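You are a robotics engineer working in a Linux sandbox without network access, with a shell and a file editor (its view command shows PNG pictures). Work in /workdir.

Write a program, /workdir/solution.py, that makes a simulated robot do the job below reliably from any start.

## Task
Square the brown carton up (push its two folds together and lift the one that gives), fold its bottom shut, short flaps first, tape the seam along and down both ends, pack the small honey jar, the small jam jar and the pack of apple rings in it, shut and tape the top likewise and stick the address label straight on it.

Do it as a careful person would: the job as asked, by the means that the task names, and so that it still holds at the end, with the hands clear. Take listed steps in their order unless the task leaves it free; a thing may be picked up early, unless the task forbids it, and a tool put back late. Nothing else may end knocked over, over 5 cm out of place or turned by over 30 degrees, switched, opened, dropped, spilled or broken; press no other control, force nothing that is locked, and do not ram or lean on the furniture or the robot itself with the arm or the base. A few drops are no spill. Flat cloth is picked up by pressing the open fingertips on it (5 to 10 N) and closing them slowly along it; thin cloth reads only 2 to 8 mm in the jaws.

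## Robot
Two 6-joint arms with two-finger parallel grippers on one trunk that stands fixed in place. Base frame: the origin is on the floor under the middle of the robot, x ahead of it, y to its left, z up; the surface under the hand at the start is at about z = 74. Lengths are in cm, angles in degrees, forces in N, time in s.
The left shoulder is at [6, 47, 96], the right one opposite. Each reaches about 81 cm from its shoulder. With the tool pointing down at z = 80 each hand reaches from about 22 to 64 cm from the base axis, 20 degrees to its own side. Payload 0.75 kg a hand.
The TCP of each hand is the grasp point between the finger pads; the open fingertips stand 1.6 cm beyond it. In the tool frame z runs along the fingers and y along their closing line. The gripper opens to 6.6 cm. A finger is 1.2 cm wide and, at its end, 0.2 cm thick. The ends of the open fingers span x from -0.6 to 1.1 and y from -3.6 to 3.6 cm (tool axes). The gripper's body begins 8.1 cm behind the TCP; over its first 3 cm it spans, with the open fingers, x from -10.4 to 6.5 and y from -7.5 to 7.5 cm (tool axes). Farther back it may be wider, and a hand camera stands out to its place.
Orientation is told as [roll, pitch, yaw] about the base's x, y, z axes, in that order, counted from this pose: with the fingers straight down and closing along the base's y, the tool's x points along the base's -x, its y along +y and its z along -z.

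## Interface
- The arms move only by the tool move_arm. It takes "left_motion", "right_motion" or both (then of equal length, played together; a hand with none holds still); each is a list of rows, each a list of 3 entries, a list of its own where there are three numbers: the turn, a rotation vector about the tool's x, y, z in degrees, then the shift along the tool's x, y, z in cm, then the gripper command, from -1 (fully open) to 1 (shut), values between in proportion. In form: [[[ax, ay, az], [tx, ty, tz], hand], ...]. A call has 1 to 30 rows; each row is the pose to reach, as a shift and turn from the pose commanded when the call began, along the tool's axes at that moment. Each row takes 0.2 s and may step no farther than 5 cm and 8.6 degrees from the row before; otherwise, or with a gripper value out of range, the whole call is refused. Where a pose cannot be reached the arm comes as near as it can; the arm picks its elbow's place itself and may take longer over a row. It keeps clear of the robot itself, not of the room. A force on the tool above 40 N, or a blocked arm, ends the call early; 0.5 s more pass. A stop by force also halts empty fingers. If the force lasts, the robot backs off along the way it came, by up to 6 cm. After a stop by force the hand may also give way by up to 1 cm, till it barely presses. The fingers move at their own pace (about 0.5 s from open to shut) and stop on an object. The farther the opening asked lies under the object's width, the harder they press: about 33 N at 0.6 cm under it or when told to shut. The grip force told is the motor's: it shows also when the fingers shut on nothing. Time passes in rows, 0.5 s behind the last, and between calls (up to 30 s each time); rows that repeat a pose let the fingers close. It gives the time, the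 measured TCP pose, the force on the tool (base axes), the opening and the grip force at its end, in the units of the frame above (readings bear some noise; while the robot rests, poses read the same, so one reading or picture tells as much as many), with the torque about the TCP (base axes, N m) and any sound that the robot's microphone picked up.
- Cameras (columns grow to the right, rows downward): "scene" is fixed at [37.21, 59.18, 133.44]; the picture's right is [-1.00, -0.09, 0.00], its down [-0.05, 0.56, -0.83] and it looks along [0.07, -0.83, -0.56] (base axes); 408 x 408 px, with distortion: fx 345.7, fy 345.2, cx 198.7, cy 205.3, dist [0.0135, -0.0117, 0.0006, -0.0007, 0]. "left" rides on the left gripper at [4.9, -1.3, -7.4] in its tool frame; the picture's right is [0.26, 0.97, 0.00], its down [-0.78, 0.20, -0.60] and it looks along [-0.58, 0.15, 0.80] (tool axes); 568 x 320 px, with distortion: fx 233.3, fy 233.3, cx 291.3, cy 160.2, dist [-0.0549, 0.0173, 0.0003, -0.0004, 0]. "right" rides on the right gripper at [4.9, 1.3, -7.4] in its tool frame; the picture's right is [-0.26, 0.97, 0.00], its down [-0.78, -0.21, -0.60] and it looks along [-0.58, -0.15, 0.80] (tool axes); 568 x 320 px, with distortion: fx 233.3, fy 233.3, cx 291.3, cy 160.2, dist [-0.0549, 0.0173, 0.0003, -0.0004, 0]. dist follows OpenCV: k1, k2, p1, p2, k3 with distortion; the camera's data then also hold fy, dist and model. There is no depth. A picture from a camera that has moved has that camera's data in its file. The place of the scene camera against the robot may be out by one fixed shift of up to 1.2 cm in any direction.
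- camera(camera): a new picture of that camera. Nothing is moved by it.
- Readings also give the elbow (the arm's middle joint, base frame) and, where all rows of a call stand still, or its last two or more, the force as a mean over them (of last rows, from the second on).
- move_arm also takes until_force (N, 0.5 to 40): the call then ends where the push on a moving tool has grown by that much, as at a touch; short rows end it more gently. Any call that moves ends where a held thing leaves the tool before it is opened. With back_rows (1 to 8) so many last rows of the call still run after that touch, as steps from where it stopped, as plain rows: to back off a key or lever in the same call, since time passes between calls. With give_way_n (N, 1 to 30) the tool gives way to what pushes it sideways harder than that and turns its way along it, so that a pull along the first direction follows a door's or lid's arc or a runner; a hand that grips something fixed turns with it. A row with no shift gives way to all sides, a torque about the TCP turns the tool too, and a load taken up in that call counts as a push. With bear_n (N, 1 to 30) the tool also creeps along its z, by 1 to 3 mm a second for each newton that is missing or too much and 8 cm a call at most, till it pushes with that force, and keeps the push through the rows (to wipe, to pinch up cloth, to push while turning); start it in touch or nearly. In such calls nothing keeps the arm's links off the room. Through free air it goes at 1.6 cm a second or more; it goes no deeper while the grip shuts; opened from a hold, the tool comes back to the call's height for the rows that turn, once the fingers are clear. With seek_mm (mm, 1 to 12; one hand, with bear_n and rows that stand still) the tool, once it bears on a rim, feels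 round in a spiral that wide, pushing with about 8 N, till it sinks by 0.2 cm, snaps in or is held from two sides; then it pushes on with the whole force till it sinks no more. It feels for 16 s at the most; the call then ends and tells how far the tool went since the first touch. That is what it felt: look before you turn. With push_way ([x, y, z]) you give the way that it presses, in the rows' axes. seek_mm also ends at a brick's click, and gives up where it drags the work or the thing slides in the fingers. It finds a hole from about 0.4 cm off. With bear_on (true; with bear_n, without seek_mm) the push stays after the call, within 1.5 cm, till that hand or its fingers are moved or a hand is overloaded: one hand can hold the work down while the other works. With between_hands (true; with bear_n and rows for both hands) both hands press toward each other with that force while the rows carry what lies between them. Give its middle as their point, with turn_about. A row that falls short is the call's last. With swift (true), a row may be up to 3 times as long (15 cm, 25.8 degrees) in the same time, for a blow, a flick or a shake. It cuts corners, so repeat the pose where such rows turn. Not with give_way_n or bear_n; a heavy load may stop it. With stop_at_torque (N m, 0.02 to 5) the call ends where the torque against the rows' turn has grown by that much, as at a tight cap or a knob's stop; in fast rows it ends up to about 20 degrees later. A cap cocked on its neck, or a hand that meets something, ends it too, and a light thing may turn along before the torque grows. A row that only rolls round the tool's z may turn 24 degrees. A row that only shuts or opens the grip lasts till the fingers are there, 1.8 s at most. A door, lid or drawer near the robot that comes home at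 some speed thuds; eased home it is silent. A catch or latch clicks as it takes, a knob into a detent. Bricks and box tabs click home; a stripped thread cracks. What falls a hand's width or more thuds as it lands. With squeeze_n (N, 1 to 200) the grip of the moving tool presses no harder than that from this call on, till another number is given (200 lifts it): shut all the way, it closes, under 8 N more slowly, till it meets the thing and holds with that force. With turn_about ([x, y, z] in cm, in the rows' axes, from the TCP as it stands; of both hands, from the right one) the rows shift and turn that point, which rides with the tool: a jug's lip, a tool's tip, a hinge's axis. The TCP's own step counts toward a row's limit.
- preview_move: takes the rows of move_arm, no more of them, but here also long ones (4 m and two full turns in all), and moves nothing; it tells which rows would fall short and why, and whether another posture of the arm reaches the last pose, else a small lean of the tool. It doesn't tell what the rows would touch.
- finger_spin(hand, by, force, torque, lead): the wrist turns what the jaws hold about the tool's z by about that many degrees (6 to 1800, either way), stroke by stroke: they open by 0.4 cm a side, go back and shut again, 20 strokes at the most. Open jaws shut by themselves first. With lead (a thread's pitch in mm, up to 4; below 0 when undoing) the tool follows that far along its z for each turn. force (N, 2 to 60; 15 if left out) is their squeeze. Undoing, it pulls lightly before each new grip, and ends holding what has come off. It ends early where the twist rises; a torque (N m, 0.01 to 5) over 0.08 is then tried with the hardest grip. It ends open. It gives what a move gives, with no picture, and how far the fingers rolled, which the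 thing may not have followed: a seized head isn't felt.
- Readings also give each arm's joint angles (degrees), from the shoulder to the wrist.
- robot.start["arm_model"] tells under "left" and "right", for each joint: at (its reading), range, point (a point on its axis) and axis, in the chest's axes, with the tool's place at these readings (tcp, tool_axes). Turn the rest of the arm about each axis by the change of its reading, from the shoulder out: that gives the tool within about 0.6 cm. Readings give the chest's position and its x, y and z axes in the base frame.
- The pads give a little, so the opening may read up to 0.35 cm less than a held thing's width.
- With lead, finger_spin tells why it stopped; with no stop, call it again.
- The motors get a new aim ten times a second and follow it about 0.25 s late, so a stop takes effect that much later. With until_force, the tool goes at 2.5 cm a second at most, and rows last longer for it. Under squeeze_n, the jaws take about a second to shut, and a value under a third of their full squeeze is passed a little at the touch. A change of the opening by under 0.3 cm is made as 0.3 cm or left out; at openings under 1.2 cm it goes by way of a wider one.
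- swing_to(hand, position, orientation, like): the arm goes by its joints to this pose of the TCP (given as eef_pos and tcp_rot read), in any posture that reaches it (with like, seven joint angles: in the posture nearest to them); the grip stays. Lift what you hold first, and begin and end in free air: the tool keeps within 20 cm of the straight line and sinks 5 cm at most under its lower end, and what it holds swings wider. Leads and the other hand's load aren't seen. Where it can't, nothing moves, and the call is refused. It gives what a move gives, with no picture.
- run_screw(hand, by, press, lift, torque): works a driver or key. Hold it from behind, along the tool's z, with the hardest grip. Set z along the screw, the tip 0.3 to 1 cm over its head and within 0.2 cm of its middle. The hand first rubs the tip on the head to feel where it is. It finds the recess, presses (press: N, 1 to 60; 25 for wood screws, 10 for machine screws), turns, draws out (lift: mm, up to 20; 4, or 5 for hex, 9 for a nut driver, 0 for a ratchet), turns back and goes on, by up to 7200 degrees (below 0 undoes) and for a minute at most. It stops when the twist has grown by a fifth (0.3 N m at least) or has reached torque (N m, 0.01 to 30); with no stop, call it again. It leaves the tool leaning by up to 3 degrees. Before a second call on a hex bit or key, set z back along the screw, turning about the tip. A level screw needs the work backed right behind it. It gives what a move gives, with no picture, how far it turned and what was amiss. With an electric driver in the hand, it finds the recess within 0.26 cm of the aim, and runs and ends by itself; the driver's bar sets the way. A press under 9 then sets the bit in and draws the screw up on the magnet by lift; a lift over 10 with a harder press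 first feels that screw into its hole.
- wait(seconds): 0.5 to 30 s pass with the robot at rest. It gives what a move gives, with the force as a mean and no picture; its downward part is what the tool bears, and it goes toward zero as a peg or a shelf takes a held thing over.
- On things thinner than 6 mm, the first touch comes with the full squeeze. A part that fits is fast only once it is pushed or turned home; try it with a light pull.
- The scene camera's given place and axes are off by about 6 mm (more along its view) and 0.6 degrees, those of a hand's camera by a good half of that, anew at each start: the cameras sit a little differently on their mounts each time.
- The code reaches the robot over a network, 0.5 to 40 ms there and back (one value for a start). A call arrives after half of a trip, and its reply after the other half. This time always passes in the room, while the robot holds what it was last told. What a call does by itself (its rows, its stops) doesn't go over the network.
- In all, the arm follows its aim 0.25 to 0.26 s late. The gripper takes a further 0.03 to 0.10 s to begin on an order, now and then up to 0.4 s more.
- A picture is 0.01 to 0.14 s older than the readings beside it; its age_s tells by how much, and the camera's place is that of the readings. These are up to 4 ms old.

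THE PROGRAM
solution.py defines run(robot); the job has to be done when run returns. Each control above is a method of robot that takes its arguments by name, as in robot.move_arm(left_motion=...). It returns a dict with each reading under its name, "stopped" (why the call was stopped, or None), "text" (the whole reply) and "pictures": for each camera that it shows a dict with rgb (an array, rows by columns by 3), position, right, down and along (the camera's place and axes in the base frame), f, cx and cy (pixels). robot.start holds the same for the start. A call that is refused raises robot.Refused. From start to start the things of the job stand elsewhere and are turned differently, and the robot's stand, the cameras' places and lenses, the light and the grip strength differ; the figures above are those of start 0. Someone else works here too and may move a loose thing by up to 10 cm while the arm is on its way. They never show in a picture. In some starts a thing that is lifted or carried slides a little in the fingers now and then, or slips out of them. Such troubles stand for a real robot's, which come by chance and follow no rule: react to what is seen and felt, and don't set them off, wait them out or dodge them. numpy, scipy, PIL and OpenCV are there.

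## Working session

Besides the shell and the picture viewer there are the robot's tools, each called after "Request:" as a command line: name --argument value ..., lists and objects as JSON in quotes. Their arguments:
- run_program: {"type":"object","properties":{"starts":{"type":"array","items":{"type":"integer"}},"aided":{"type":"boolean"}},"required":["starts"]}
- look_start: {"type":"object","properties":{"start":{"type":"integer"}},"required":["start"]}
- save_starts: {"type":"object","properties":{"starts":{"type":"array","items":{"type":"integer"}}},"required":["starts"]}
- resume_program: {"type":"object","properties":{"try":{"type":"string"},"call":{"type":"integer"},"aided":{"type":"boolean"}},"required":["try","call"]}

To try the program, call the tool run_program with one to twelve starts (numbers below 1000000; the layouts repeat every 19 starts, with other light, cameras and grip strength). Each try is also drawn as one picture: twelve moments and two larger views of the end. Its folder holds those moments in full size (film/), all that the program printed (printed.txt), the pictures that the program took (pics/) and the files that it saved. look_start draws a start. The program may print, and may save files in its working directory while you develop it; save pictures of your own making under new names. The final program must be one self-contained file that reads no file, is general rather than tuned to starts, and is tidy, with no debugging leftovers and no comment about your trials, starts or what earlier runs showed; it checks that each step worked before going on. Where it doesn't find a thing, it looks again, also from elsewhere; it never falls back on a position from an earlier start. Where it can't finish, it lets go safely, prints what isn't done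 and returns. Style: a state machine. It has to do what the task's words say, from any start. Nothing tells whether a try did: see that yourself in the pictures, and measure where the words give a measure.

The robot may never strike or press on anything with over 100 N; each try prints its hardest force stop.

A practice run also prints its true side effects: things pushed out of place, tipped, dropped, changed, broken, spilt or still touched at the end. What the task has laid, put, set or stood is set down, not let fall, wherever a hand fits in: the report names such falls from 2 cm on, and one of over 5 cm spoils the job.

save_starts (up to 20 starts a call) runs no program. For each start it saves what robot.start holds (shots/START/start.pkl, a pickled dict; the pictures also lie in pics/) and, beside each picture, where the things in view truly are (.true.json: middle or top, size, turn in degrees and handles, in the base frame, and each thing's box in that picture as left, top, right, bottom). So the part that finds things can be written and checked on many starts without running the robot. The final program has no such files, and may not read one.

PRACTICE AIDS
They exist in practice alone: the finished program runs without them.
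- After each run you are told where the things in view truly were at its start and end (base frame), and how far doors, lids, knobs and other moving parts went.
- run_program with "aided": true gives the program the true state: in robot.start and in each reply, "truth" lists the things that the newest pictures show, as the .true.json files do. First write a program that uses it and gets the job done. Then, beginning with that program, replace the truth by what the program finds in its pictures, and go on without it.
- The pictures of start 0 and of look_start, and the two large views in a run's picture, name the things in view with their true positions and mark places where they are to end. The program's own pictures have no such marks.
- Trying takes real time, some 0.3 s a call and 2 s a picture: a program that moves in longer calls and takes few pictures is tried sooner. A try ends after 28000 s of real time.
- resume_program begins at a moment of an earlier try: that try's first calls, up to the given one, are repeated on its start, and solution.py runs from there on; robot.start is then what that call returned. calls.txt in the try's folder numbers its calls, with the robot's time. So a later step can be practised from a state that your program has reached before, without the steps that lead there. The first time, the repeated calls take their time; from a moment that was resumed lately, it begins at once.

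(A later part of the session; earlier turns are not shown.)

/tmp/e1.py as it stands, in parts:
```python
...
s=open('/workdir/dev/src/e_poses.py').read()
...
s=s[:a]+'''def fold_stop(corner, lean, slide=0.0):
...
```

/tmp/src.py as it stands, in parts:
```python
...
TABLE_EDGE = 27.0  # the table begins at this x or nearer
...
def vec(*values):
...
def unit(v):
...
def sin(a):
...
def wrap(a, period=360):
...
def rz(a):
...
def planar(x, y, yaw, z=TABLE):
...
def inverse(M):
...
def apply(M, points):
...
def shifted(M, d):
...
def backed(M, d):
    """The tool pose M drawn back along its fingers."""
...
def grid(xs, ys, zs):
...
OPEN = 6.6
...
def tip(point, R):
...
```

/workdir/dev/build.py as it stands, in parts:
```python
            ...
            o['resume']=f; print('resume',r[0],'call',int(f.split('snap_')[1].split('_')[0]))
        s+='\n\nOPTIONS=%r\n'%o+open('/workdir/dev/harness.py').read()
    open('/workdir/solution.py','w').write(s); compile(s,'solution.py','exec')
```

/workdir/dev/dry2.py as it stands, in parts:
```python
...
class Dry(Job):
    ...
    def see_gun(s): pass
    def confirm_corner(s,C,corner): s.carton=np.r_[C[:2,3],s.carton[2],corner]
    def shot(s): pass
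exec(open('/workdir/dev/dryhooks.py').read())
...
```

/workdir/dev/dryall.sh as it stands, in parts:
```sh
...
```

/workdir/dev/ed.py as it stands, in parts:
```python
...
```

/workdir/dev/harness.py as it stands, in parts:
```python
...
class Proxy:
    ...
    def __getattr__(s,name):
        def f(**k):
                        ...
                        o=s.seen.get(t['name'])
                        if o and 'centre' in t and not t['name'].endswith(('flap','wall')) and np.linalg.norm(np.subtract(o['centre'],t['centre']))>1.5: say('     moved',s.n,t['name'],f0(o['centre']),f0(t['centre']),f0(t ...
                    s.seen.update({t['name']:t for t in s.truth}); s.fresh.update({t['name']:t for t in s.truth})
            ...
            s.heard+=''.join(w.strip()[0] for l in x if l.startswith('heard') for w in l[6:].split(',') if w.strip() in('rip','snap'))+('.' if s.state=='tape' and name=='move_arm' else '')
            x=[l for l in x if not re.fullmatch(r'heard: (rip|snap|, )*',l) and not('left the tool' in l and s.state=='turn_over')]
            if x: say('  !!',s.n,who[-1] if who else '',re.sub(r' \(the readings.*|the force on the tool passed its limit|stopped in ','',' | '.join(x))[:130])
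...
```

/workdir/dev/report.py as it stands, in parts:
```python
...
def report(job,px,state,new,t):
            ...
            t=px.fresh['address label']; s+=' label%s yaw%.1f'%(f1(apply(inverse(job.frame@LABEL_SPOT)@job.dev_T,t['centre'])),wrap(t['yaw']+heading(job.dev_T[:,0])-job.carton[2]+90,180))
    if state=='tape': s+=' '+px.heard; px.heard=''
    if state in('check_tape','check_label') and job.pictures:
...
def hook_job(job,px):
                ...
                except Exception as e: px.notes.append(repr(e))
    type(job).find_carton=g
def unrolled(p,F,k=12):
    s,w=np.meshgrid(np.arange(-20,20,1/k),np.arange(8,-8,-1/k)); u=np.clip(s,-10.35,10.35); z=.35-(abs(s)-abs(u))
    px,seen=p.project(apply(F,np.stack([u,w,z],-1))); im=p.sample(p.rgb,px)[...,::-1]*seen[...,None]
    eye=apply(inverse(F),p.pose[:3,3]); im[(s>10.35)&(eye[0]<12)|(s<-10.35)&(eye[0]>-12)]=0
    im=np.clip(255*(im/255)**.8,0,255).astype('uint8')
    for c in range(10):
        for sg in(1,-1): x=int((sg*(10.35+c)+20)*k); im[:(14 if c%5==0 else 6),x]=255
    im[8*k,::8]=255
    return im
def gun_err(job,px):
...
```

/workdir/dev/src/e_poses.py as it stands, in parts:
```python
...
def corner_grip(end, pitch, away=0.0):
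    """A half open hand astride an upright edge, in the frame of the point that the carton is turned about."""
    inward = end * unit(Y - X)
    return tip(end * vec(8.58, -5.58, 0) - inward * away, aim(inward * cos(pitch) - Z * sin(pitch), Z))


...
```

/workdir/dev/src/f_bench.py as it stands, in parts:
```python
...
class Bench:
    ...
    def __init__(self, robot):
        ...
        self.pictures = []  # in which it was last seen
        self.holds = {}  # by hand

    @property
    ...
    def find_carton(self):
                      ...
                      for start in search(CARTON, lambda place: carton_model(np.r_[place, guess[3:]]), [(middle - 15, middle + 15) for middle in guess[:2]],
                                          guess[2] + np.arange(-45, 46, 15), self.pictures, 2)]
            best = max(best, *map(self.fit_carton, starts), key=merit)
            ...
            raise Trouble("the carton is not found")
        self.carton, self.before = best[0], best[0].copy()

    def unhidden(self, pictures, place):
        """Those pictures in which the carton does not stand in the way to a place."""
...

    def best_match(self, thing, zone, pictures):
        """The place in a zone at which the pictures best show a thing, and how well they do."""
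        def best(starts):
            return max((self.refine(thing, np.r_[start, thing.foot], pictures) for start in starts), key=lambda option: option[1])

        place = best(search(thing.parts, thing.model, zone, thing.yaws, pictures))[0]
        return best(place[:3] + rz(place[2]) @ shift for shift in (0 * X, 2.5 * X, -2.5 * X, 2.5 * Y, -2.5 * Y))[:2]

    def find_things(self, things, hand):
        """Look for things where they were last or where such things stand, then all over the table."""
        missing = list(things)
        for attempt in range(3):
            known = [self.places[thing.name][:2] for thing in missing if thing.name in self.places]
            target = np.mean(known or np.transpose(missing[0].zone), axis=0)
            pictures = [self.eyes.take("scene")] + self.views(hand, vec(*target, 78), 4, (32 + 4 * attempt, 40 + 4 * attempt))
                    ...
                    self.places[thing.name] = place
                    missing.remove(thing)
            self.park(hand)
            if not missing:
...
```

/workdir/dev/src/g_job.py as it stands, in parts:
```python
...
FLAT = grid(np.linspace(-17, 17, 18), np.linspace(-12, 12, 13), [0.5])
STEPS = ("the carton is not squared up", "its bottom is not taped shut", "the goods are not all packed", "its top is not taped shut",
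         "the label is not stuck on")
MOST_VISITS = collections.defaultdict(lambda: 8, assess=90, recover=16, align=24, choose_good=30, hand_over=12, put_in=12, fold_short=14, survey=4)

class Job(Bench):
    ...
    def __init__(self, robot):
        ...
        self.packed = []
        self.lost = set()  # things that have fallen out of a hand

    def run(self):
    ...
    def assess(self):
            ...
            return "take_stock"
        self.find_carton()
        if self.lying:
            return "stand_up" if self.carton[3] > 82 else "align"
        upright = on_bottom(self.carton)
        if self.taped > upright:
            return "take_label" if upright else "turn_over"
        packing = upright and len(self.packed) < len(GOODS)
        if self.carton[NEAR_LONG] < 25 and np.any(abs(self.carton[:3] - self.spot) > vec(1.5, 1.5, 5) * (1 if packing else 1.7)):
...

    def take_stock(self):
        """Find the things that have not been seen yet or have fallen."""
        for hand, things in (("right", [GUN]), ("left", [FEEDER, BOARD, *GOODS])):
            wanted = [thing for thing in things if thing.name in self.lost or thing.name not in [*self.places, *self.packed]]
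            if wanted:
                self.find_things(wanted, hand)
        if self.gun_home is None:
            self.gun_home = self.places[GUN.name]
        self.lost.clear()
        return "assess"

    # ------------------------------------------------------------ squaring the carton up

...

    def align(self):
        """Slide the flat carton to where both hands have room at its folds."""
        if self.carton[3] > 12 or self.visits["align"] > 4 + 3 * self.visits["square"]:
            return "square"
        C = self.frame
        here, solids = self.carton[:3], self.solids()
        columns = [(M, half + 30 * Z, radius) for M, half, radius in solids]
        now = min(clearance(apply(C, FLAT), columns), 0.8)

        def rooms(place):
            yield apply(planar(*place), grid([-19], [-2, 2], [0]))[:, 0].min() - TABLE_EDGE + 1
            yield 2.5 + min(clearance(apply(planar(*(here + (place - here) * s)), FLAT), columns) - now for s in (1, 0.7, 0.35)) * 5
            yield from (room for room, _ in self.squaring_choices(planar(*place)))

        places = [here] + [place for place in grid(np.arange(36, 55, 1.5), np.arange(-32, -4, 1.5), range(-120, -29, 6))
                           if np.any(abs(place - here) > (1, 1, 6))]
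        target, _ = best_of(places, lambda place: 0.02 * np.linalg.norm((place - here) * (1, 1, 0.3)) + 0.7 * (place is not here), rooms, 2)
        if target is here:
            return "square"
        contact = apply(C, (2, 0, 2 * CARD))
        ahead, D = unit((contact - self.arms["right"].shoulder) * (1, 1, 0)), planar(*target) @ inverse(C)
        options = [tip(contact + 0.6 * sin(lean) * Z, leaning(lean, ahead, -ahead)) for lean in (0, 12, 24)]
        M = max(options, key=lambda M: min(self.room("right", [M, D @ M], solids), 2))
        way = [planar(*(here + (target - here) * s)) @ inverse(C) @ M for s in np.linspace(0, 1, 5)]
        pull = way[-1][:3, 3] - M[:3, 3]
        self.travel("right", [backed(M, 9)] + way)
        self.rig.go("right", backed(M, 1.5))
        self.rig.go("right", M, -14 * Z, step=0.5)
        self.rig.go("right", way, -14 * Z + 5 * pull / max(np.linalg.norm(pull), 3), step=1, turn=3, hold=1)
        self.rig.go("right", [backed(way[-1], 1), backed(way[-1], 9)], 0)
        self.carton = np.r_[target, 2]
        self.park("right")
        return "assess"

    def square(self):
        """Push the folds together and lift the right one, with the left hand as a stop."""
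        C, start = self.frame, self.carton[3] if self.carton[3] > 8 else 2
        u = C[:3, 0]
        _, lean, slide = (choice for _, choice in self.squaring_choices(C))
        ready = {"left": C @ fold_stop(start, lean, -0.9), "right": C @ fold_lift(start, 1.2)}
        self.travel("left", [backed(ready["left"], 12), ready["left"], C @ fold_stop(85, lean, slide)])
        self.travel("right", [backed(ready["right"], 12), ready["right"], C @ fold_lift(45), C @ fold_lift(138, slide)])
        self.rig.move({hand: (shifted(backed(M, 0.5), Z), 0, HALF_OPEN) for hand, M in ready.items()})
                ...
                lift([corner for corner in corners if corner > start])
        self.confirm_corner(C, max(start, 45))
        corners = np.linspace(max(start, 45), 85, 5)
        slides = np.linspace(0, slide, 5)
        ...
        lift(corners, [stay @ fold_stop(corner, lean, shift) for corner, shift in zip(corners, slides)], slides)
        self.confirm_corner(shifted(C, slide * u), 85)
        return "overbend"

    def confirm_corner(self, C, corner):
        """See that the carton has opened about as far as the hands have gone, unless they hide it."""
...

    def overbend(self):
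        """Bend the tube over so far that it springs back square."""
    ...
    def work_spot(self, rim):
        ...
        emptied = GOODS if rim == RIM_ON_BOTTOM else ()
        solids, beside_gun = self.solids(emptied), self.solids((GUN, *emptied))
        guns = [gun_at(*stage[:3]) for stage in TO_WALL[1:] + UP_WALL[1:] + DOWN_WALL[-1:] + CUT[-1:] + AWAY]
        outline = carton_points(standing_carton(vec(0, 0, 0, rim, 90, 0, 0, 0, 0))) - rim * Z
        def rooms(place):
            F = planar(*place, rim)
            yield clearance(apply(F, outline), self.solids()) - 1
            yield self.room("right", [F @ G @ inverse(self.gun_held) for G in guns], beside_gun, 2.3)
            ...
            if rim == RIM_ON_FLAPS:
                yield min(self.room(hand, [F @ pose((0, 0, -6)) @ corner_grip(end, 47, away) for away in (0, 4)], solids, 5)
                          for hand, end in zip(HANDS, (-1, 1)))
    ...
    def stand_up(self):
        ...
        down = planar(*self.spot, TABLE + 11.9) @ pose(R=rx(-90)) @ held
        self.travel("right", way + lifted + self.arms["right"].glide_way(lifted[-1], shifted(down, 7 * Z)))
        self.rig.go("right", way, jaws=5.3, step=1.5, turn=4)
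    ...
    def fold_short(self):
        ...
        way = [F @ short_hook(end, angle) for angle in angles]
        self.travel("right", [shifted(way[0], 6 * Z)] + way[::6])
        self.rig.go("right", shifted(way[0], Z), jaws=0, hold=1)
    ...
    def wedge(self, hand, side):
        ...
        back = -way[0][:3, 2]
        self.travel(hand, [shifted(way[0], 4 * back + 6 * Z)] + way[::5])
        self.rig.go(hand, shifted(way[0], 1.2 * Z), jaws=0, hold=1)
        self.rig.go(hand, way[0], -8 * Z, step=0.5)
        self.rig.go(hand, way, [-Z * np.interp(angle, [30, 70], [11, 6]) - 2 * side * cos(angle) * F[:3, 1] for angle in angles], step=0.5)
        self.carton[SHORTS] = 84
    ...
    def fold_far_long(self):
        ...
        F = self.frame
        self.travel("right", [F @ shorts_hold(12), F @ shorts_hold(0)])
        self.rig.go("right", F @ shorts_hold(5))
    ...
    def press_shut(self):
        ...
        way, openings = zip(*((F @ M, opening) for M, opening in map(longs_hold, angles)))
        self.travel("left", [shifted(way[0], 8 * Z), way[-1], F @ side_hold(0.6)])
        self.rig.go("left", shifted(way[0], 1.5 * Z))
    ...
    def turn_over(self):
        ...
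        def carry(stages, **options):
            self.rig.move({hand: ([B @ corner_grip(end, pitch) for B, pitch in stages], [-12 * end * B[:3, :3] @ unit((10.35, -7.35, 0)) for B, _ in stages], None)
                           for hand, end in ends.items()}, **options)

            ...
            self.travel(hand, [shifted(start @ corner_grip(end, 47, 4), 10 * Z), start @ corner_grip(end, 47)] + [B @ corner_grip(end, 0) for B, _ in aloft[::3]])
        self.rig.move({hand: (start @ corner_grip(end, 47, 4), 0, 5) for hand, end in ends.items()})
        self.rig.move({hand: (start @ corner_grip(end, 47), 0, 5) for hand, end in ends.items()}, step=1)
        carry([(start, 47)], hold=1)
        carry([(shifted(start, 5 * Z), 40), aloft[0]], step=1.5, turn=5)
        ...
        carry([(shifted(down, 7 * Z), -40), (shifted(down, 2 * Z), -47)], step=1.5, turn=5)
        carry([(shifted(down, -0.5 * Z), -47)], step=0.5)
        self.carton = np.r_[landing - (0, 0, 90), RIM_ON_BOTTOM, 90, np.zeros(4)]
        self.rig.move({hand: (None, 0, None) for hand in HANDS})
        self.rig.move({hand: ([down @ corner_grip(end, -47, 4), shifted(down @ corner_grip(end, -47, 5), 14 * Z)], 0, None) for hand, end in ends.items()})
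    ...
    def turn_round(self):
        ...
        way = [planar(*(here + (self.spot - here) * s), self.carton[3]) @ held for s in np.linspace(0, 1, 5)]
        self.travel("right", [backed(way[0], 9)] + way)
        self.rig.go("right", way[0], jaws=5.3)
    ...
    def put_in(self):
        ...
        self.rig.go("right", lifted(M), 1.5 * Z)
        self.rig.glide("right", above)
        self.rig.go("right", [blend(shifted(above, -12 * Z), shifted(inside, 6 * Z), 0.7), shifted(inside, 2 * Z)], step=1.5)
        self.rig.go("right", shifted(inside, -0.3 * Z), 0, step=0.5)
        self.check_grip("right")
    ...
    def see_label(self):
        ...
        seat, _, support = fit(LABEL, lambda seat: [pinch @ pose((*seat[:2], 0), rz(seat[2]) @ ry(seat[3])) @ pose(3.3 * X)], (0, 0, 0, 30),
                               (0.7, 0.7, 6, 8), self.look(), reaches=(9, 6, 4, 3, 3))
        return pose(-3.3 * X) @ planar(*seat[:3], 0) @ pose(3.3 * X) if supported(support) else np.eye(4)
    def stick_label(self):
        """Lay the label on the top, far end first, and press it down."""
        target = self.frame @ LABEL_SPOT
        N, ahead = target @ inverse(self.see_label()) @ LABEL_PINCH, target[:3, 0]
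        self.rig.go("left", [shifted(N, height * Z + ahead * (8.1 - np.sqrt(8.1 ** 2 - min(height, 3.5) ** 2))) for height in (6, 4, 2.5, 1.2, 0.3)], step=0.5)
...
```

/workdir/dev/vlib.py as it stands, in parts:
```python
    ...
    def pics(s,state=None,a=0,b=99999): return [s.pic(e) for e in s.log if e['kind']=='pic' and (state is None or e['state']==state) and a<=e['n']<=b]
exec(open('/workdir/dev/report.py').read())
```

```bash
cd /workdir; python3 - <<'EOF'
import json,glob,pickle
for d in sorted(glob.glob('runs/066_start*')+glob.glob('runs/065_start*')+glob.glob('runs/05[3-9]_start*')):
    fs=sorted(glob.glob(d+'/snap_*.pkl'))
    if not fs: continue
    try: s=pickle.load(open(fs[-1],'rb'))['seen']
    except Exception as e: continue
    known=('carton','tape gun','honey','jam','apple rings','board','label','flap','wall','inside')
    print(d[5:],[(t['name'][:12],[round(x) for x in t['centre'][:3]],[round(x) for x in t.get('size',[])[:2]]) for t in s.values() if 'centre' in t and not any(k in t['name'] for k in known)])
EOF
```

```text
054_start0 []
054_start2 []
055_start0 []
055_start2 []
055_start8 []
056_start8 []
057_start8 []
058_start0 []
058_start18 []
059_start0 []
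065_start0 []
065_start18 []
066_start1 [('apple', [24, -88, 73], [7, 7])]
066_start10 [('apple', [25, -92, 74], [8, 8]), ('kitchen scal', [72, -85, 91], [17, 22]), ('Boskoop tray', [33, -92, 71], [])]
066_start11 []
066_start13 [('kitchen scal', [72, -85, 91], [17, 22])]
066_start15 [('apple', [19, -83, 73], [7, 7])]
066_start16 []
066_start17 []
066_start2 []
066_start4 [('kitchen scal', [67, -85, 91], [17, 22])]
066_start6 [('kitchen scal', [72, -85, 91], [17, 22]), ('apple', [24, -83, 73], [7, 7]), ('Boskoop tray', [33, -92, 71], [])]
066_start7 [('kitchen scal', [72, -95, 91], [17, 22])]
066_start9 []
```

```bash
cd /workdir; cat > /tmp/e4.py <<'EOF'
exec(open('/workdir/dev/ed.py').read())
method('g','align','''
    def align(self):
        """Slide the flat carton to where both hands have room at its folds."""
        if self.carton[3] > 12 or self.visits["align"] > 5 + 3 * self.visits["square"]:
            return "square"
        C, here, solids = self.frame, self.carton[:3], self.solids()
        columns = [(M, half + 30 * Z, radius) for M, half, radius in solids]
        now = min(clearance(apply(C, FLAT), columns), 0.8)

        def apart(places):
            return 2.5 + 5 * (clearance(np.vstack([apply(planar(*place), FLAT) for place in places]), columns) - now)

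        def track(place):
            tracks = ([here + (place - here) * s + bulge * 4 * s * (1 - s) for s in np.linspace(0, 1, 7)] for bulge in grid([0, -3, 3], [0, -2, 2], [0]))
            return max(tracks, key=lambda places: min(apart(places), 2))

        def rooms(place):
            yield apply(planar(*place), grid([-19], [-2, 2], [0]))[:, 0].min() - TABLE_EDGE + 1
            yield apart([place])
            yield from (room for room, _ in self.squaring_choices(planar(*place)))
            yield apart(track(place))

        places = [here] + [place for place in grid(np.arange(36, 55, 1.5), np.arange(-32, -4, 1.5), range(-120, -29, 6))
                           if np.any(abs(place - here) > (1, 1, 6))]
        target, room = best_of(places, lambda place: 0.02 * np.linalg.norm((place - here) * (1, 1, 0.3)) + 0.7 * (place is not here), rooms, 2)
        if room < 0.8 and self.places[GUN.name][1] > GUN_ASIDE + 5:
            return "clear_gun"
        if target is here:
            return "square"
        contact = apply(C, (2, 0, 2 * CARD))
        ahead, moves = unit((contact - self.arms["right"].shoulder) * (1, 1, 0)), [planar(*place) @ inverse(C) for place in track(target)]
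        options = [tip(contact + 0.6 * sin(lean) * Z, leaning(lean, ahead, -ahead)) for lean in (0, 12, 24)]
        M = max(options, key=lambda M: min(self.room("right", [M, moves[-1] @ M], solids), 2))
        way = [D @ M for D in moves]
        pull = way[-1][:3, 3] - M[:3, 3]
        self.travel("right", [backed(M, 9)] + way)
        self.rig.go("right", backed(M, 1.5))
        self.rig.go("right", M, -14 * Z, step=0.5)
        self.rig.go("right", way, -14 * Z + 5 * pull / max(np.linalg.norm(pull), 3), step=1, turn=3, hold=1)
        self.rig.go("right", [backed(way[-1], 1), backed(way[-1], 9)], 0)
        self.carton = np.r_[target, 2]
        self.park("right")
        return "assess"

    def clear_gun(self):
        """Slide the tape gun aside, out of the carton's way."""
        M = self.grip_gun()
        shift = (GUN_ASIDE - self.places[GUN.name][1]) * Y
        self.rig.go("right", [shifted(M, 0.2 * Z), shifted(M, shift + 0.2 * Z), shifted(M, shift)], step=1, squeeze_n=200)
        self.places[GUN.name] = self.places[GUN.name] + np.r_[shift, 0]
        self.release("right", 4.6)
        self.rig.go("right", shifted(M, shift + 10 * Z))
        self.park("right")
        return "assess"
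''')
sub('g','''STEPS = (''','''GUN_ASIDE = -50  # the y at which the tape gun is out of the flat carton's way
STEPS = (''')
sub('g','''        solids, beside_gun = self.solids(emptied), self.solids((GUN, *emptied))
''','''        beside_gun = self.solids((GUN, *emptied))
        solids = beside_gun + GUN.solids(self.gun_home)
''')
sub('g','yield clearance(apply(F, outline), self.solids()) - 1','yield clearance(apply(F, outline), self.solids() + solids) - 1')
EOF
python3 /tmp/e4.py; bash dev/dryall.sh stop=fold_short
```

```text
0 align [51 -18 -72] 1.9 [20, 4] n=45
1 align [42 -20 -48] 1.6 [15, 8] n=44
2 align [44 -24 -54] 1.8 [20, 4] n=43
3 align [42 -16 -48] 1.7 [20, 12] n=45
4 clear_gun [roomr -1.1@1496] | align [42 -18 -48] 1.8 [20, 8] | stand_up [39 -16 -50] 2.0 n=52
5 align [44 -23 -48] 1.9 [20, 4] n=43
6 align [50 -14 -72] 1.8 [15, 8] n=45
7 align [44 -22 -48] 1.9 [20, 4] n=44
8 align [44 -17 -48] 1.3 [15, 8] n=44
9 align [42 -24 -48] 1.6 [20, 4] n=43
10 clear_gun [easr -10.8@1497, roomr -1.1@1494] | align [50 -16 -72] 1.9 [20, 4] n=54
11 clear_gun [roomr -1.2@1496] | align [48 -14 -72] 1.9 [20, 4] n=52
12 align [44 -23 -48] 1.9 [20, 4] n=43
13 align [42 -14 -48] 1.4 [20, 12] n=46
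14 align [42 -18 -48] 1.8 [20, 8] n=43
15 clear_gun [roomr -1.1@1496] | align [44 -22 -48] 1.9 [20, 4] n=53
16 align [44 -24 -42] 0.5 [20, 4] | square [rooml -0.3@1534, easr -7.3@1508] | stand_up [38 -20 -46] 2.0 n=45
17 align [44 -23 -48] 1.9 [20, 4] n=43
18 align [51 -16 -66] 1.7 [20, 8] n=46
```

```bash
cd /workdir; cat > /tmp/g.py <<'EOF'
exec(open('/workdir/dev/vlib.py').read())
lg=Log('066_start6','take_stock',1); job=lg.job
P=lg.pics('take_stock',251,303); print([(p.n,p.eye) for p in P])
t=lg.tr['red tape gun']; t=[x for x in P[1].truth if 'gun' in x['name']][0]; print(t)
P1=P[:5]
zone=[(m-15,m+15) for m in job.places[GUN.name][:2]]
print(len(job.unhidden(P1,(37,-32))))
print(search(GUN.parts,GUN.model,zone,GUN.yaws,P1))
pl,q=job.best_match(GUN,zone,P1); print(pl,q)
print(job.refine(GUN,np.r_[apply(job.dev_T,t['centre'])[:2],t['yaw'],74],P1))
sheet([draw(p,GUN.parts,GUN.model(pl),1) for p in P1],3)
EOF
python3 /tmp/g.py
```

```text
[(252, 'scene'), (255, 'right'), (259, 'right'), (263, 'right'), (267, 'right'), (269, 'scene'), (272, 'right'), (276, 'right'), (281, 'right'), (285, 'right'), (287, 'scene'), (290, 'right'), (293, 'right'), (297, 'right'), (301, 'right')]
{'name': 'red tape gun', 'centre': [36.7, -32.1, 76.7], 'size': [30.7, 12.5, 5.8], 'yaw': -34.0, 'tilt': 176, 'foot_top_z': [72.7, 80.8], 'handles': [[29.9, -25.5, 76.1]]}
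4
[array([ 36.29, -32.8 , -50.  ]), array([ 34.79, -34.3 , -20.  ]), array([ 36.29, -37.3 ,  30.  ])]
[ 35.87 -32.59 -50.96  74.2 ] 26.693983147732695
(array([ 35.35, -33.56, -32.81,  74.24]), np.float64(12.911370742808206), array([[ 55, 136],
       [ 48, 122],
       [ 36, 144],
       [ 38, 100]]))
```

```bash
cd /workdir; python3 dev/calls.py 066_start6 240 247 r; sed -n 240,247p runs/066_start6/calls.txt | cut -c1-200; grep -n "left the tool" runs/06[0-8]*/full.txt | cut -c1-150; ls runs/066_start6/film; python3 dev/calls.py 066_start17 255 300 r | head -30; python3 - <<'EOF'
import pickle
for r in ('066_start6','066_start17','065_start0','065_start18','061_start0','063_start0','064_start0'):
    try: log=pickle.load(open('/workdir/runs/%s/log.pkl'%r,'rb'))
    except Exception as e: print(r,e); continue
    print(r,[(e['n'],e['last']['right_finger_gap'],round(e['last']['right_finger_force']),e['last']['clock']) for e in log if e['state']=='take_gun' and e['kind']!='pic'][:14])
EOF
```

```text
240 swin travel:1097 | r (38.7 -45.8 85.1) miss(-0.3 -0.1 -1.1) F(9 0 -2) ff(0 0 0) g6.6
242 wait close_look:1253 | r (38.7 -45.8 85.1) miss(-0.4 -0.1 -1.1) F(8 -0 -2) ff(0 0 0) g6.6
244 move grip_gun:1619 | r (39.2 -46.1 76.2) miss(0.1 -0.1 0.1) F(3 1 3) ff(0 0 0) g4.6
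245 move grip:1146 | r (38.8 -45.9 76.2) miss(-0.3 0.1 0.0) F(0 -0 1) ff(0 0 0) g2.3
246 move take_gun:1628 | r (44.9 -45.0 101.0) miss(0.0 0.0 0.0) F(0 1 1) ff(0 0 0) g0.0
247 move withdraw:1134 | r (44.9 -45.0 101.0) miss(-0.0 -0.0 -0.0) F(0 0 0) ff(0 0 0) g0.0
240 363.5 s swing_to
241 363.5 s camera
242 364.6 s wait
243 364.6 s camera
244 366.6 s move_arm
245 368.5 s move_arm
246 375.1 s move_arm
247 379.4 s move_arm
runs/065_start0/full.txt:12:  !! 261 roll:1500 row 6 (right hand): the held thing left the tool; the commanded pose is now the measured one
runs/065_start0/full.txt:13: CRASH 261 tape Stopped('stopped in row 6 (right hand): the held thing left the tool; the commanded pose i [('tape', 1512)
runs/066_start6/full.txt:23:  !! 246 take_gun:1628 row 27 (right hand): the held thing left the tool; the commanded pose is now the measured one
runs/066_start6/full.txt:25:>> take_gun: stopped in row 27 (right hand): the held thing left the tool; the commanded pose is now the measured one
00_0s.png
01_41s.png
02_100s.png
03_163s.png
04_243s.png
05_349s.png
06_430s.png
07_498s.png
08_566s.png
09_670s.png
10_813s.png
11_885s.png
255 wait look:1164 | r (40.7 -40.5 117.2) miss(0.7 -0.2 -1.2) F(7 -1 1) ff(0 0 0) g6.6
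257 swin travel:1097 | r (39.6 -32.7 111.4) miss(0.0 -0.2 -0.2) F(1 -1 4) ff(0 0 0) g6.6
258 swin travel:1097 | r (37.1 -27.7 105.1) miss(-0.1 -0.1 -0.1) F(1 -1 2) ff(0 0 0) g6.6
259 move wedge:1564 | r (37.6 -23.6 100.3) miss(0.1 0.1 -0.1) F(2 -2 2) ff(0 0 0) g0.0
260 move wedge:1565 | r (37.4 -23.6 99.5) miss(-0.0 0.0 0.3) F(-1 0 15) ff(0 0 -8) g0.0
261 move wedge:1566 | r (42.1 -19.5 95.1) miss(-0.2 -0.1 -0.5) F(-2 -1 1) ff(1 1 -8) g0.0
262 move wedge:1566 | r (42.9 -18.6 91.4) miss(-0.2 -0.1 -0.6) F(-6 -3 4) ff(0 0 -6) g0.0
263 wait fold_near_long:1586 | r (43.0 -18.6 91.4) miss(-0.2 -0.1 -0.6) F(-5 -2 4) ff(0 0 -6) g0.0
264 move fold_near_long:1587 | r (39.8 -28.0 105.2) miss(-0.1 0.0 -0.1) F(0 0 -5) ff(0 0 0) g0.0
265 swin travel:1097 | r (41.0 -32.8 110.6) miss(0.4 0.0 -1.5) F(1 1 -5) ff(0 0 0) g0.0
266 swin travel:1097 | r (40.7 -40.3 117.0) miss(0.6 -0.0 -1.4) F(1 1 -4) ff(0 0 0) g0.0
267 move park:1128 | r (39.9 -40.3 118.4) miss(-0.1 -0.0 0.1) F(-0 0 -3) ff(0 0 0) g6.6
269 wait look:1164 | r (39.9 -40.3 118.5) miss(-0.1 -0.0 0.1) F(2 0 -5) ff(0 0 0) g6.6
271 wait look:1164 | r (39.9 -40.3 118.5) miss(-0.1 -0.0 0.2) F(1 0 -3) ff(0 0 0) g6.6
273 swin travel:1097 | r (39.9 -40.4 118.6) miss(-0.1 -0.1 0.2) F(3 -1 -2) ff(0 0 0) g6.6
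274 swin travel:1097 | r (39.9 -40.4 118.6) miss(-0.1 -0.1 0.2) F(2 0 -1) ff(0 0 0) g6.6
275 move press_shut:1597 | r (39.9 -40.4 118.6) miss(-0.1 -0.1 0.3) F(3 1 -2) ff(0 0 0) g6.6
276 move press_shut:1598 | r (39.9 -40.4 118.6) miss(-0.1 -0.1 0.3) F(3 -1 -2) ff(0 0 0) g6.6
277 move press_shut:1599 | r (39.9 -40.4 118.7) miss(-0.2 -0.1 0.4) F(3 0 -0) ff(0 0 0) g6.6
279 wait look:1164 | r (39.9 -40.4 118.7) miss(-0.2 -0.1 0.4) F(3 0 -1) ff(0 0 0) g6.6
281 swin travel:1097 | r (44.5 -54.0 86.1) miss(0.0 -0.0 0.1) F(2 -0 3) ff(0 0 0) g6.6
283 wait close_look:1253 | r (44.4 -54.1 85.9) miss(-0.0 -0.0 -0.1) F(2 -0 4) ff(0 0 0) g6.6
285 move grip_gun:1619 | r (44.5 -54.2 75.9) miss(0.0 -0.1 -0.1) F(2 -0 3) ff(0 0 0) g4.6
286 move grip:1146 | r (44.5 -54.0 75.9) miss(0.0 0.0 -0.1) F(7 -2 0) ff(0 0 0) g2.2
287 move take_gun:1628 | r (50.4 -53.1 100.8) miss(-0.0 0.1 -0.2) F(-10 1 -8) ff(0 0 3) g2.2
288 move take_gun:1629 | r (51.0 -53.2 100.9) miss(-0.1 -0.1 -0.3) F(10 -2 -2) ff(0 0 3) g2.2
289 move take_gun:1630 | r (51.0 -53.3 100.9) miss(-0.0 -0.1 -0.3) F(9 -2 -3) ff(0 0 3) g2.2
290 move take_gun:1632 | r (55.4 -38.8 112.5) miss(0.1 0.0 -0.2) F(-11 -1 -11) ff(0 0 3) g2.2
291 move take_gun:1632 | r (54.6 -33.1 116.7) miss(0.1 0.0 -0.2) F(-10 -1 -12) ff(0 0 3) g2.2
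292 move roll:1654 | r (60.4 -40.1 105.1) miss(0.0 -0.1 -0.4) F(-16 3 -9) ff(0 0 3) g2.2
066_start6 [(240, 6.59, 0, 363.5), (242, 6.59, 0, 364.6), (244, 4.58, 0, 366.6), (245, 2.33, 13, 368.5), (246, 0.0, 13, 375.1)]
066_start17 [(281, 6.57, 0, 423.3), (283, 6.57, 0, 424.4), (285, 4.59, 0, 426.5), (286, 2.18, 13, 429.0), (287, 2.18, 12, 434.9), (288, 2.18, 13, 436.5), (289, 2.18, 20, 438.4), (290, 2.18, 20, 445.0), (291, 2.18, 21, 447.7), (348, 6.57, 0, 571.4), (350, 6.57, 0, 572.5), (352, 4.59, 0, 574.5), (353, 2.18, 12, 576.5), (354, 2.18, 13, 582.4)]
065_start0 [(246, 6.59, 0, 362.1), (248, 6.59, 0, 363.2), (250, 4.59, 0, 365.2), (251, 2.24, 13, 367.1), (252, 2.18, 15, 373.0), (253, 2.18, 15, 374.6), (254, 2.17, 32, 376.5), (255, 2.17, 32, 383.1), (256, 2.17, 32, 386.3)]
065_start18 [(289, 6.6, 0, 416.0), (290, 6.6, 0, 418.2), (292, 6.6, 0, 419.2), (294, 4.59, 0, 421.2), (295, 2.18, 13, 423.1), (296, 2.18, 13, 429.1), (297, 2.18, 13, 430.7), (298, 2.18, 23, 432.6), (299, 2.18, 22, 439.1), (300, 2.18, 23, 439.9), (571, 6.56, 0, 890.4), (572, 6.56, 0, 892.6), (574, 6.56, 0, 893.7), (576, 4.56, 0, 895.7)]
061_start0 []
063_start0 []
064_start0 []
```

```bash
cd /workdir; cat > /tmp/ct.py <<'EOF'
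exec(open('/workdir/dev/vlib.py').read())
import itertools
rng=np.random.default_rng(1)
for st in sys.argv[1].split(','):
    run='066_start'+st; fs=sorted(glob.glob('/workdir/runs/%s/snap_*_assess.pkl'%run)); out={}
    for k in sorted({0,min(3,len(fs)-1),min(6,len(fs)-1)}):
        lg=Log(run,'assess',k); job=lg.job; n=lg.snap['n']; P=lg.pics('assess',n,n+5)
        if len(P)<3: continue
        for th in THINGS:
            if th.name not in job.places: continue
            pl=job.places[th.name]; Q=job.unhidden(P,pl)
            def sc(pl):
                if not Q: return (0,0,0)
                e=[find_edges(p,th.parts,th.model(pl),3) for p in Q]
                return sum(x['found'].sum() for x in e),sum(x['open_view'].sum() for x in e),round(100*np.mean([likeness(p,th.parts,th.model(pl),np.zeros((1,3))) for p in Q]))
            d=rz(rng.uniform(0,360))@X*3
            out.setdefault(th.name.split()[0],[]).append('%d/%d,%d'%sc(pl)+'~%d/%d,%d'%sc(pl+np.r_[d,0]))
    print(st,' | '.join(k+' '+' '.join(v[::2]) for k,v in out.items()))
EOF
python3 /tmp/ct.py 1,2,4,6,7,9 > /tmp/o1 & python3 /tmp/ct.py 10,11,13,15,16,17 > /tmp/o2; wait; cat /tmp/o1 /tmp/o2
```

```text
1 tape 333/350,62~136/367,23 345/357,64~30/347,-6 | label 482/494,31~187/482,0 477/497,32~203/531,7 | board 151/177,32~1/166,-25 0/0,0~0/0,0 | honey 70/68,70~4/75,-27 0/0,0~0/0,0 | jam 97/107,9~56/119,-20 0/0,0~0/0,0 | pack 199/280,13~74/305,-10 70/261,-24~48/251,-22
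2 tape 288/388,50~39/408,-1 275/398,49~55/387,5 | label 421/543,31~207/518,9 438/557,30~129/518,11 | board 100/118,54~0/134,-28 21/24,41~0/27,-24 | honey 31/37,47~5/20,-3 29/32,65~6/43,6 | jam 85/95,21~17/81,-15 33/29,34~9/32,-1 | pack 253/293,17~71/275,-10 186/303,9~44/324,-11
4 tape 357/436,64~101/453,17 0/448,-34~0/475,-32 | label 528/662,31~231/695,12 534/668,35~250/711,-1 | board 79/168,13~0/150,-26 86/162,14~0/200,-15 | honey 34/34,29~0/32,-5 35/35,32~1/38,-10 | jam 91/111,27~37/104,-21 95/110,26~29/95,-9 | pack 321/404,23~135/480,-20 333/387,30~114/468,-11
6 tape 191/199,41~44/273,8 63/77,49~7/108,-3 | label 500/731,24~256/746,14 293/473,15~98/482,-11 | board 145/182,40~0/203,-16 140/148,61~0/143,18 | honey 47/44,54~1/46,-13 48/41,84~3/45,-24 | jam 88/75,38~26/86,-11 88/79,50~21/97,-30 | pack 276/374,23~93/302,-12 242/329,29~81/289,-13
7 tape 299/334,45~84/343,16 129/183,19~20/172,0 | label 579/747,30~179/739,3 564/746,28~186/745,10 | board 126/173,63~2/142,1 127/175,62~1/195,-32 | honey 72/77,77~4/76,-22 73/77,75~7/76,-12 | jam 59/73,11~32/77,-13 56/74,9~25/60,-17 | pack 382/391,32~56/426,-19 383/385,31~67/345,-9
9 tape 333/338,54~53/333,16 2/26,7~0/4,0 | label 656/771,44~352/773,14 487/519,51~196/517,-11 | board 110/135,58~0/138,3 22/86,29~0/103,-34 | honey 61/77,63~8/67,-21 30/50,52~12/44,-3 | jam 132/149,24~49/118,-10 57/94,16~30/84,-22 | pack 478/513,50~54/493,-5 199/329,19~27/374,6
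10 tape 426/467,68~120/436,17 68/122,55~4/115,-9 | label 567/735,32~145/757,-1 367/503,27~162/502,-8 | board 219/259,48~3/277,14 182/220,53~0/225,-29 | honey 33/38,41~1/55,-19 33/37,61~2/41,-23 | jam 73/65,30~11/71,-21 73/66,47~20/83,-35 | pack 257/362,19~107/279,-8 157/283,10~90/226,-7
11 tape 445/499,74~49/484,-8 304/352,68~36/336,6 | label 288/307,18~156/268,4 285/314,9~100/273,7 | board 69/84,24~1/78,-11 61/84,20~0/71,-11 | honey 33/33,34~0/27,-2 33/33,33~5/47,-12 | jam 58/64,10~21/71,-8 58/63,10~20/74,-19 | pack 220/233,17~63/245,-8 225/239,17~79/244,-5
13 tape 402/436,68~110/445,18 245/273,56~33/295,-3 | label 500/636,31~192/661,0 502/643,32~244/698,-5 | board 94/133,24~5/118,-5 70/132,12~2/146,-21 | honey 17/18,24~0/23,-5 16/18,20~1/17,-5 | jam 57/49,41~5/51,-12 64/53,43~12/60,-11 | pack 300/398,18~120/468,-13 147/235,1~34/295,-15
15 tape 297/361,54~45/391,2 306/365,56~32/384,2 | label 351/460,25~95/413,6 428/468,30~141/496,8 | board 105/155,29~84/172,14 104/155,30~3/177,6 | honey 0/1,1~0/0,-1 0/1,1~0/7,-5 | jam 7/16,7~5/20,-15 11/18,7~3/19,-5 | pack 313/334,24~58/287,-12 326/372,22~67/313,-12
16 tape 333/389,63~58/410,7 338/402,61~52/427,5 | label 558/567,42~112/547,4 593/602,46~239/566,14 | board 127/199,11~0/219,-30 51/214,6~0/231,-30 | honey 27/27,29~3/34,-12 7/27,-14~2/29,0 | jam 73/72,17~57/112,-16 42/82,-6~20/82,-27 | pack 334/451,20~120/493,-15 178/506,-10~128/485,-30
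17 tape 428/469,73~40/460,0 289/332,71~41/330,-10 | label 423/541,42~198/482,11 206/311,40~139/385,4 | board 172/203,36~1/188,-25 54/65,19~2/80,-1 | honey 66/69,77~3/80,-22 14/23,70~2/23,-15 | jam 93/95,19~33/99,-11 42/37,53~3/24,-22 | pack 164/220,8~33/228,-10 39/52,0~9/40,-11
```

```bash
cd /workdir; cat > /tmp/e5.py <<'EOF'
exec(open('/workdir/dev/ed.py').read())
sub('f','''        self.holds = {}  # by hand
''','''        self.doubted = None  # its place when a glance last failed to confirm it
        self.lost = set()  # things that have fallen or been moved
        self.holds = {}  # by hand
''')
sub('g','''        self.lost = set()  # things that have fallen out of a hand
''','''        self.doubts = collections.Counter()  # how often each thing has seemed to be gone
''')
sub('f','''    def unhidden(self''','''    def confirm_carton(self, leeway=1.2):
        """See by a glance that the carton is as it should be. A doubt that a good look has laid to rest is not raised again."""
        self.pictures = self.look()
        place, _, support = self.fit_carton(self.carton)
        off = np.any(abs(place - self.carton)[:4] > vec(1, 1, 4, 6) * leeway) or not supported(support, 0, 0.45)
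        known = self.doubted is not None and len(self.doubted) == len(place) and np.all(abs(self.doubted - self.carton)[:4] < (0.7, 0.7, 2, 5))
        if off and support[:, 1].sum() > 40 and not known:
            self.doubted = self.carton.copy()
            raise Trouble("the carton is not as it should be")

    def approach(self, hand, way):
        """Bring a hand to the start of a way at the carton, which may have been moved meanwhile."""
        self.travel(hand, way)
        self.confirm_carton()

    def gone(self, thing):
        """Whether the latest pictures show that a thing is no longer at its place."""
        place = self.places[thing.name]
        edges = [find_edges(picture, thing.parts, thing.model(place), 3) for picture in self.unhidden(self.pictures, place)]
        found, open_view = (sum(e[key].sum() for e in edges) for key in ("found", "open_view"))
        return open_view >= 25 and found < 0.5 * open_view

    def unhidden(self''')
method('f','best_match','''
    def best_match(self, thing, zone, pictures):
        """The place in a zone at which the pictures best show a thing, and how well they do. No two goods share a place."""
        taken = [self.places[other.name][:2] for other in GOODS
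                 if thing in GOODS and other is not thing and other.name in self.places and other.name not in self.lost]

        def best(starts):
            options = (self.refine(thing, np.r_[start, thing.foot], pictures) for start in starts)
            return max(((place, quality * all(np.linalg.norm(place[:2] - spot) > 4 for spot in taken)) for place, quality, _ in options),
                       key=lambda option: option[1])

        place = best(search(thing.parts, thing.model, zone, thing.yaws, pictures, 3 + len(taken)))[0]
        return best(place[:3] + rz(place[2]) @ shift for shift in (0 * X, 2.5 * X, -2.5 * X, 2.5 * Y, -2.5 * Y))
''')
sub('f','''                    missing.remove(thing)
''','''                    self.lost.discard(thing.name)
                    missing.remove(thing)
''')
method('g','take_stock','''
    def take_stock(self):
        """Find the things that have not been seen yet, have fallen or have been moved."""
        at_home = self.gun_home is None or self.gun_home is self.places[GUN.name]
        for hand, things in (("right", [GUN]), ("left", [FEEDER, BOARD, PACK, HONEY, JAM])):
            wanted = [thing for thing in things if thing.name in self.lost or thing.name not in [*self.places, *self.packed]]
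            if wanted:
                self.find_things(wanted, hand)
        if at_home:
            self.gun_home = self.places[GUN.name]
        return "assess"
''')
sub('g','''        self.find_carton()
        if self.lying:
            return "stand_up"''','''        self.find_carton()
        self.lost = {thing.name for thing in (GUN, FEEDER, *GOODS) if thing.name in self.places and self.doubts[thing.name] < 3 and self.gone(thing)}
        if self.lost:
            self.doubts.update(self.lost)
            return "take_stock"
        if self.lying:
            return "stand_up"''')
sub('g','hand_over=12, put_in=12,','hand_over=12, put_in=12, take_stock=16,')
s=open('/workdir/dev/src/g_job.py').read()
a=s.index('    def confirm_corner'); b=s.index('    def overbend')
s=s[:a]+s[b:]
s=s.replace('''        self.confirm_corner(C, max(start, 45))
''','''        self.carton[3] = max(start, 45)
        self.confirm_carton(3)
''').replace('''        self.confirm_corner(shifted(C, slide * u), 85)
''','''        self.carton += np.r_[slide * u[:2], 0, 85 - self.carton[3]]
        self.confirm_carton(3)
''')
for old in ('self.travel("right", [backed(M, 9)] + way)','self.travel("right", [backed(ready["right"], 12)','self.travel("right", way + lifted','self.travel("right", [shifted(way[0], 6 * Z)] + way[::6])',
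   'self.travel("right", [F @ shorts_hold(12)','self.travel("left", [shifted(way[0], 8 * Z), way[-1]','self.travel("right", [backed(way[0], 9)] + way)'):
    assert s.count(old)==1,old; s=s.replace(old,old.replace('travel','approach'))
s=s.replace('''+ way[::5])
''','''+ way[::5])
        if hand == "right":
            self.confirm_carton()
''')
s=s.replace('''        self.rig.move({hand: (start @ corner_grip(end, 47, 4), 0, 5) for hand, end in ends.items()})
        self.rig.move({hand: (start @ corner_grip(end, 47), 0, 5) for hand, end in ends.items()}, step=1)
''','''        self.confirm_carton()
        self.rig.move({hand: (start @ corner_grip(end, 47, 4), 0, OPEN) for hand, end in ends.items()})
        self.rig.move({hand: (start @ corner_grip(end, 47), 0, OPEN) for hand, end in ends.items()}, step=1)
        self.carton = np.r_[landing - (0, 0, 90), RIM_ON_BOTTOM, 90, np.zeros(4)]
''').replace('''        carry([(shifted(down, -0.5 * Z), -47)], step=0.5)
        self.carton = np.r_[landing - (0, 0, 90), RIM_ON_BOTTOM, 90, np.zeros(4)]
''','''        carry([(shifted(down, -0.5 * Z), -47)], step=0.5)
''').replace('for _ in stages], None)\n                           for hand, end in ends.items()}, **options)','XX')
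s=s.replace('for hand, end in ends.items()}, **options)','for hand, end in ends.items()}, insist=True, **options)')
s=s.replace('for away in (0, 4)], solids, 5)','for away in (0, 4)], solids)')
s=s.replace('''        self.rig.glide("right", above)
''','''        self.rig.glide("right", above)
        self.confirm_carton()
''')
s=s.replace('''(0.7, 0.7, 6, 8), self.look(),''','''(0.7, 0.7, 6, 8), self.pictures,''').replace('''        target = self.frame @ LABEL_SPOT
''','''        self.find_carton()
        target = self.frame @ LABEL_SPOT
''')
open('/workdir/dev/src/g_job.py','w').write(s)
sub('e','"""A half open hand astride','"""An open hand astride')
sub('e','vec(8.58, -5.58, 0)','vec(8.02, -5.02, 0)')
sub('f','guess[2] + np.arange(-45, 46, 15), self.pictures, 2)]','guess[2] + np.arange(-90, 90, 15), self.pictures, 2)]')
sub('f','''        self.carton, self.before = best[0], best[0].copy()
''','''        place = best[0]
        if len(place) > 4 and not -160 < place[2] < 20:
            place = np.r_[place[:2], wrap(place[2] + 70, 180) - 70, place[3:5], np.roll(place[5:], 2)]
        self.carton, self.before = place, place.copy()
''')
s=open('/workdir/dev/dry2.py').read()
s=s.replace("    def confirm_corner(s,C,corner): s.carton=np.r_[C[:2,3],s.carton[2],corner]\n","    def confirm_carton(s,*a): pass\n    def gone(s,t): return False\n")
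open('/workdir/dev/dry2.py','w').write(s)
s=open('/workdir/dev/report.py').read()
s=s.replace("    type(job).find_carton=g\n","""    type(job).find_carton=g
    ff=type(job).fit_carton
    def h(self,guess):
        r=ff(self,guess)
        if sys._getframe(1).f_code.co_name=='confirm_carton':
            fo,op=r[2].sum(0); d=(r[0]-self.carton)[:4]
            if fo<.65*op or op<60 or abs(d/(1,1,4,6)).max()>.7: px.notes.append(' cf%d/%d%s'%(fo,op,f1(d)))
        return r
    type(job).fit_carton=h
""").replace("    if state=='tape': s+=","    if state=='assess' and job.lost: s+=' LOST '+','.join(n.split()[0] for n in job.lost)\n    if state=='tape': s+=")
open('/workdir/dev/report.py','w').write(s)
s=open('/workdir/dev/harness.py').read()
s=s.replace(" and not('left the tool' in l and s.state=='turn_over')","")
s=s.replace("not t['name'].endswith(('flap','wall'))","not t['name'].endswith(('flap','wall','apple','top'))").replace("f0(t.get('size',[])),t.get('yaw'))","t.get('yaw'),t.get('tilt',''))")
open('/workdir/dev/harness.py','w').write(s)
EOF
python3 /tmp/e5.py; cat > /tmp/g.py <<'EOF'
exec(open('/workdir/dev/vlib.py').read())
for st in sys.argv[1].split(','):
    lg=Log('066_start'+st,'take_stock',0); job=lg.job; job.lost=set(); n=lg.snap['n']
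    P=lg.pics('take_stock',n,n+60); i=[k for k,p in enumerate(P) if p.eye=='scene']; out=''
    j=[k for k in i if k+1<len(P) and P[k+1].eye=='left'][0]; Q=P[j:j+5]; tr={t['name']:t for p in P for t in p.truth}
    for th in (FEEDER,BOARD,PACK,HONEY,JAM):
        pl,q=job.best_match(th,th.zone,Q); job.places[th.name]=pl
        out+=' %s q%.0f %s'%(th.name[:4],q,f1(thing_err(job,th.name,tr[TRUE[th.name]])))
    print(st,out,flush=True)
EOF
python3 /tmp/g.py 7,1,2,4,6,9 > /tmp/o1 & python3 /tmp/g.py 10,11,13,15,16,17 >/tmp/o2; wait; cat /tmp/o1 /tmp/o2; bash dev/dryall.sh | cut -c1-250 | sed 's/ | hand_over [a-z]\[[^]]*\]//g'
```

```text
7  labe q65 (-0.1 0.1 -1.1) boar q170 (-0.2 0.1 -0.2) pack q103 (-0.1 0.3 1.0) hone q63 (-0.2 0.2 0.0) jam  q53 (-0.1 0.1 0.0)
1  labe q322 (0.1 -0.1 0.1) boar q134 (-0.0 -0.1 0.0) pack q161 (0.0 0.1 0.5) hone q79 (-0.0 -0.2 0.0) jam  q100 (-0.0 -0.1 0.0)
2  labe q83 (0.1 -0.1 -0.7) boar q150 (0.2 -0.1 -0.1) pack q132 (0.1 -0.1 0.1) hone q54 (0.3 -0.1 0.0) jam  q64 (0.3 -0.1 0.0)
4  labe q286 (-0.0 0.2 0.0) boar q135 (0.0 0.2 -0.2) pack q171 (-0.0 0.1 0.1) hone q59 (-0.0 0.2 0.0) jam  q99 (-0.0 0.2 0.0)
6  labe q229 (0.0 -0.0 -0.1) boar q131 (-0.1 0.1 0.3) pack q109 (0.0 0.0 -0.5) hone q56 (-0.1 0.0 0.0) jam  q95 (0.0 0.1 0.0)
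9  labe q31 (0.1 0.1 -0.1) boar q193 (0.1 0.1 0.1) pack q227 (-0.0 0.0 0.9) hone q60 (0.1 0.0 0.0) jam  q73 (0.1 0.1 0.0)
10  labe q393 (-0.0 -0.1 -0.1) boar q131 (-0.1 -0.0 -0.1) pack q116 (-0.1 -0.1 -0.8) hone q72 (-0.1 -0.1 0.0) jam  q79 (-0.0 -0.1 0.0)
11  labe q141 (-0.1 0.1 -1.0) boar q119 (-0.1 0.1 0.3) pack q154 (-0.2 0.1 -0.3) hone q68 (-0.1 0.1 0.0) jam  q59 (-0.1 0.1 0.0)
13  labe q35 (-0.1 0.0 -0.2) boar q124 (-0.2 0.1 0.2) pack q129 (-0.1 0.1 -0.5) hone q68 (-0.2 -0.0 0.0) jam  q106 (-0.2 0.1 0.0)
15  labe q363 (-0.0 0.2 -0.7) boar q104 (-0.1 0.2 -0.0) pack q150 (-0.1 0.2 0.2) hone q51 (-0.1 0.2 0.0) jam  q60 (-0.1 0.2 0.0)
16  labe q564 (0.2 0.1 -0.2) boar q114 (0.0 0.1 -0.6) pack q56 (0.1 0.0 -1.6) hone q64 (0.1 0.1 0.0) jam  q93 (0.1 0.1 0.0)
17  labe q107 (-0.1 -0.1 -0.5) boar q121 (-0.1 0.0 -0.5) pack q160 (-0.2 -0.1 -0.0) hone q36 (-0.1 -0.1 0.0) jam  q79 (-0.2 -0.1 0.0)
0 align [51 -18 -72] 1.9 [20, 4] | turn_over [39 -17 -130] | tape [roomr -2.0@1773] n=361
1 align [42 -20 -48] 1.6 [15, 8] | turn_over [41 -18 -130] | tape [roomr -2.0@1773] n=346
2 align [44 -24 -54] 1.8 [20, 4] | turn_over [37 -26 -120] | tape [roomr -2.0@1773] n=335
3 align [42 -16 -48] 1.7 [20, 12] | turn_over [39 -17 -125] | tape [roomr -2.0@1773] n=358
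4 clear_gun [roomr -1.1@1533] | align [42 -18 -48] 1.8 [20, 8] | stand_up [39 -16 -50] 2.0 | turn_over [36 -22 -135] | tape [roomr -2.0@1773] n=368
5 align [44 -23 -48] 1.9 [20, 4] | turn_over [40 -18 -125] | tape [roomr -2.0@1773] n=360
6 align [50 -14 -72] 1.8 [15, 8] | turn_over [39 -19 -125] | tape [roomr -2.0@1773] n=359
7 align [44 -22 -48] 1.9 [20, 4] | turn_over [40 -19 -125] | tape [roomr -2.0@1773] n=359
8 align [44 -17 -48] 1.3 [15, 8] | turn_over [39 -21 -125] | tape [roomr -2.0@1773] n=361
9 align [42 -24 -48] 1.6 [20, 4] | turn_over [42 -25 -110] [jumpl 12.1@1851] | tape [roomr -2.0@1773] n=336
10 clear_gun [easr -10.8@1534, roomr -1.1@1531] | align [50 -16 -72] 1.9 [20, 4] | turn_over [39 -17 -140] | tape [roomr -2.0@1773] n=369
11 clear_gun [roomr -1.2@1533] | align [48 -14 -72] 1.9 [20, 4] | turn_over [38 -17 -125] | tape [roomr -2.0@1773] n=366
12 align [44 -23 -48] 1.9 [20, 4] | turn_over [38 -17 -125] | tape [roomr -2.0@1773] n=357
13 align [42 -14 -48] 1.4 [20, 12] | turn_over [39 -17 -125] | tape [roomr -2.0@1773] n=359
14 align [42 -18 -48] 1.8 [20, 8] | turn_over [39 -18 -125] | tape [roomr -2.0@1773] n=355
15 clear_gun [roomr -1.1@1533] | align [44 -22 -48] 1.9 [20, 4] | turn_over [36 -18 -125] | tape [roomr -2.0@1773] n=366
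16 align [44 -24 -42] 0.5 [20, 4] | square [rooml -0.3@1572, easr -7.3@1545] | stand_up [38 -20 -46] 2.0 | turn_over [44 -22 -125] | tape [roomr -1.7@1773] n=339
17 align [44 -23 -48] 1.9 [20, 4] | turn_over [37 -18 -125] | tape [roomr -2.0@1773] n=358
18 align [51 -16 -66] 1.7 [20, 8] | turn_over [39 -17 -125] | tape [roomr -2.0@1773] n=359
```

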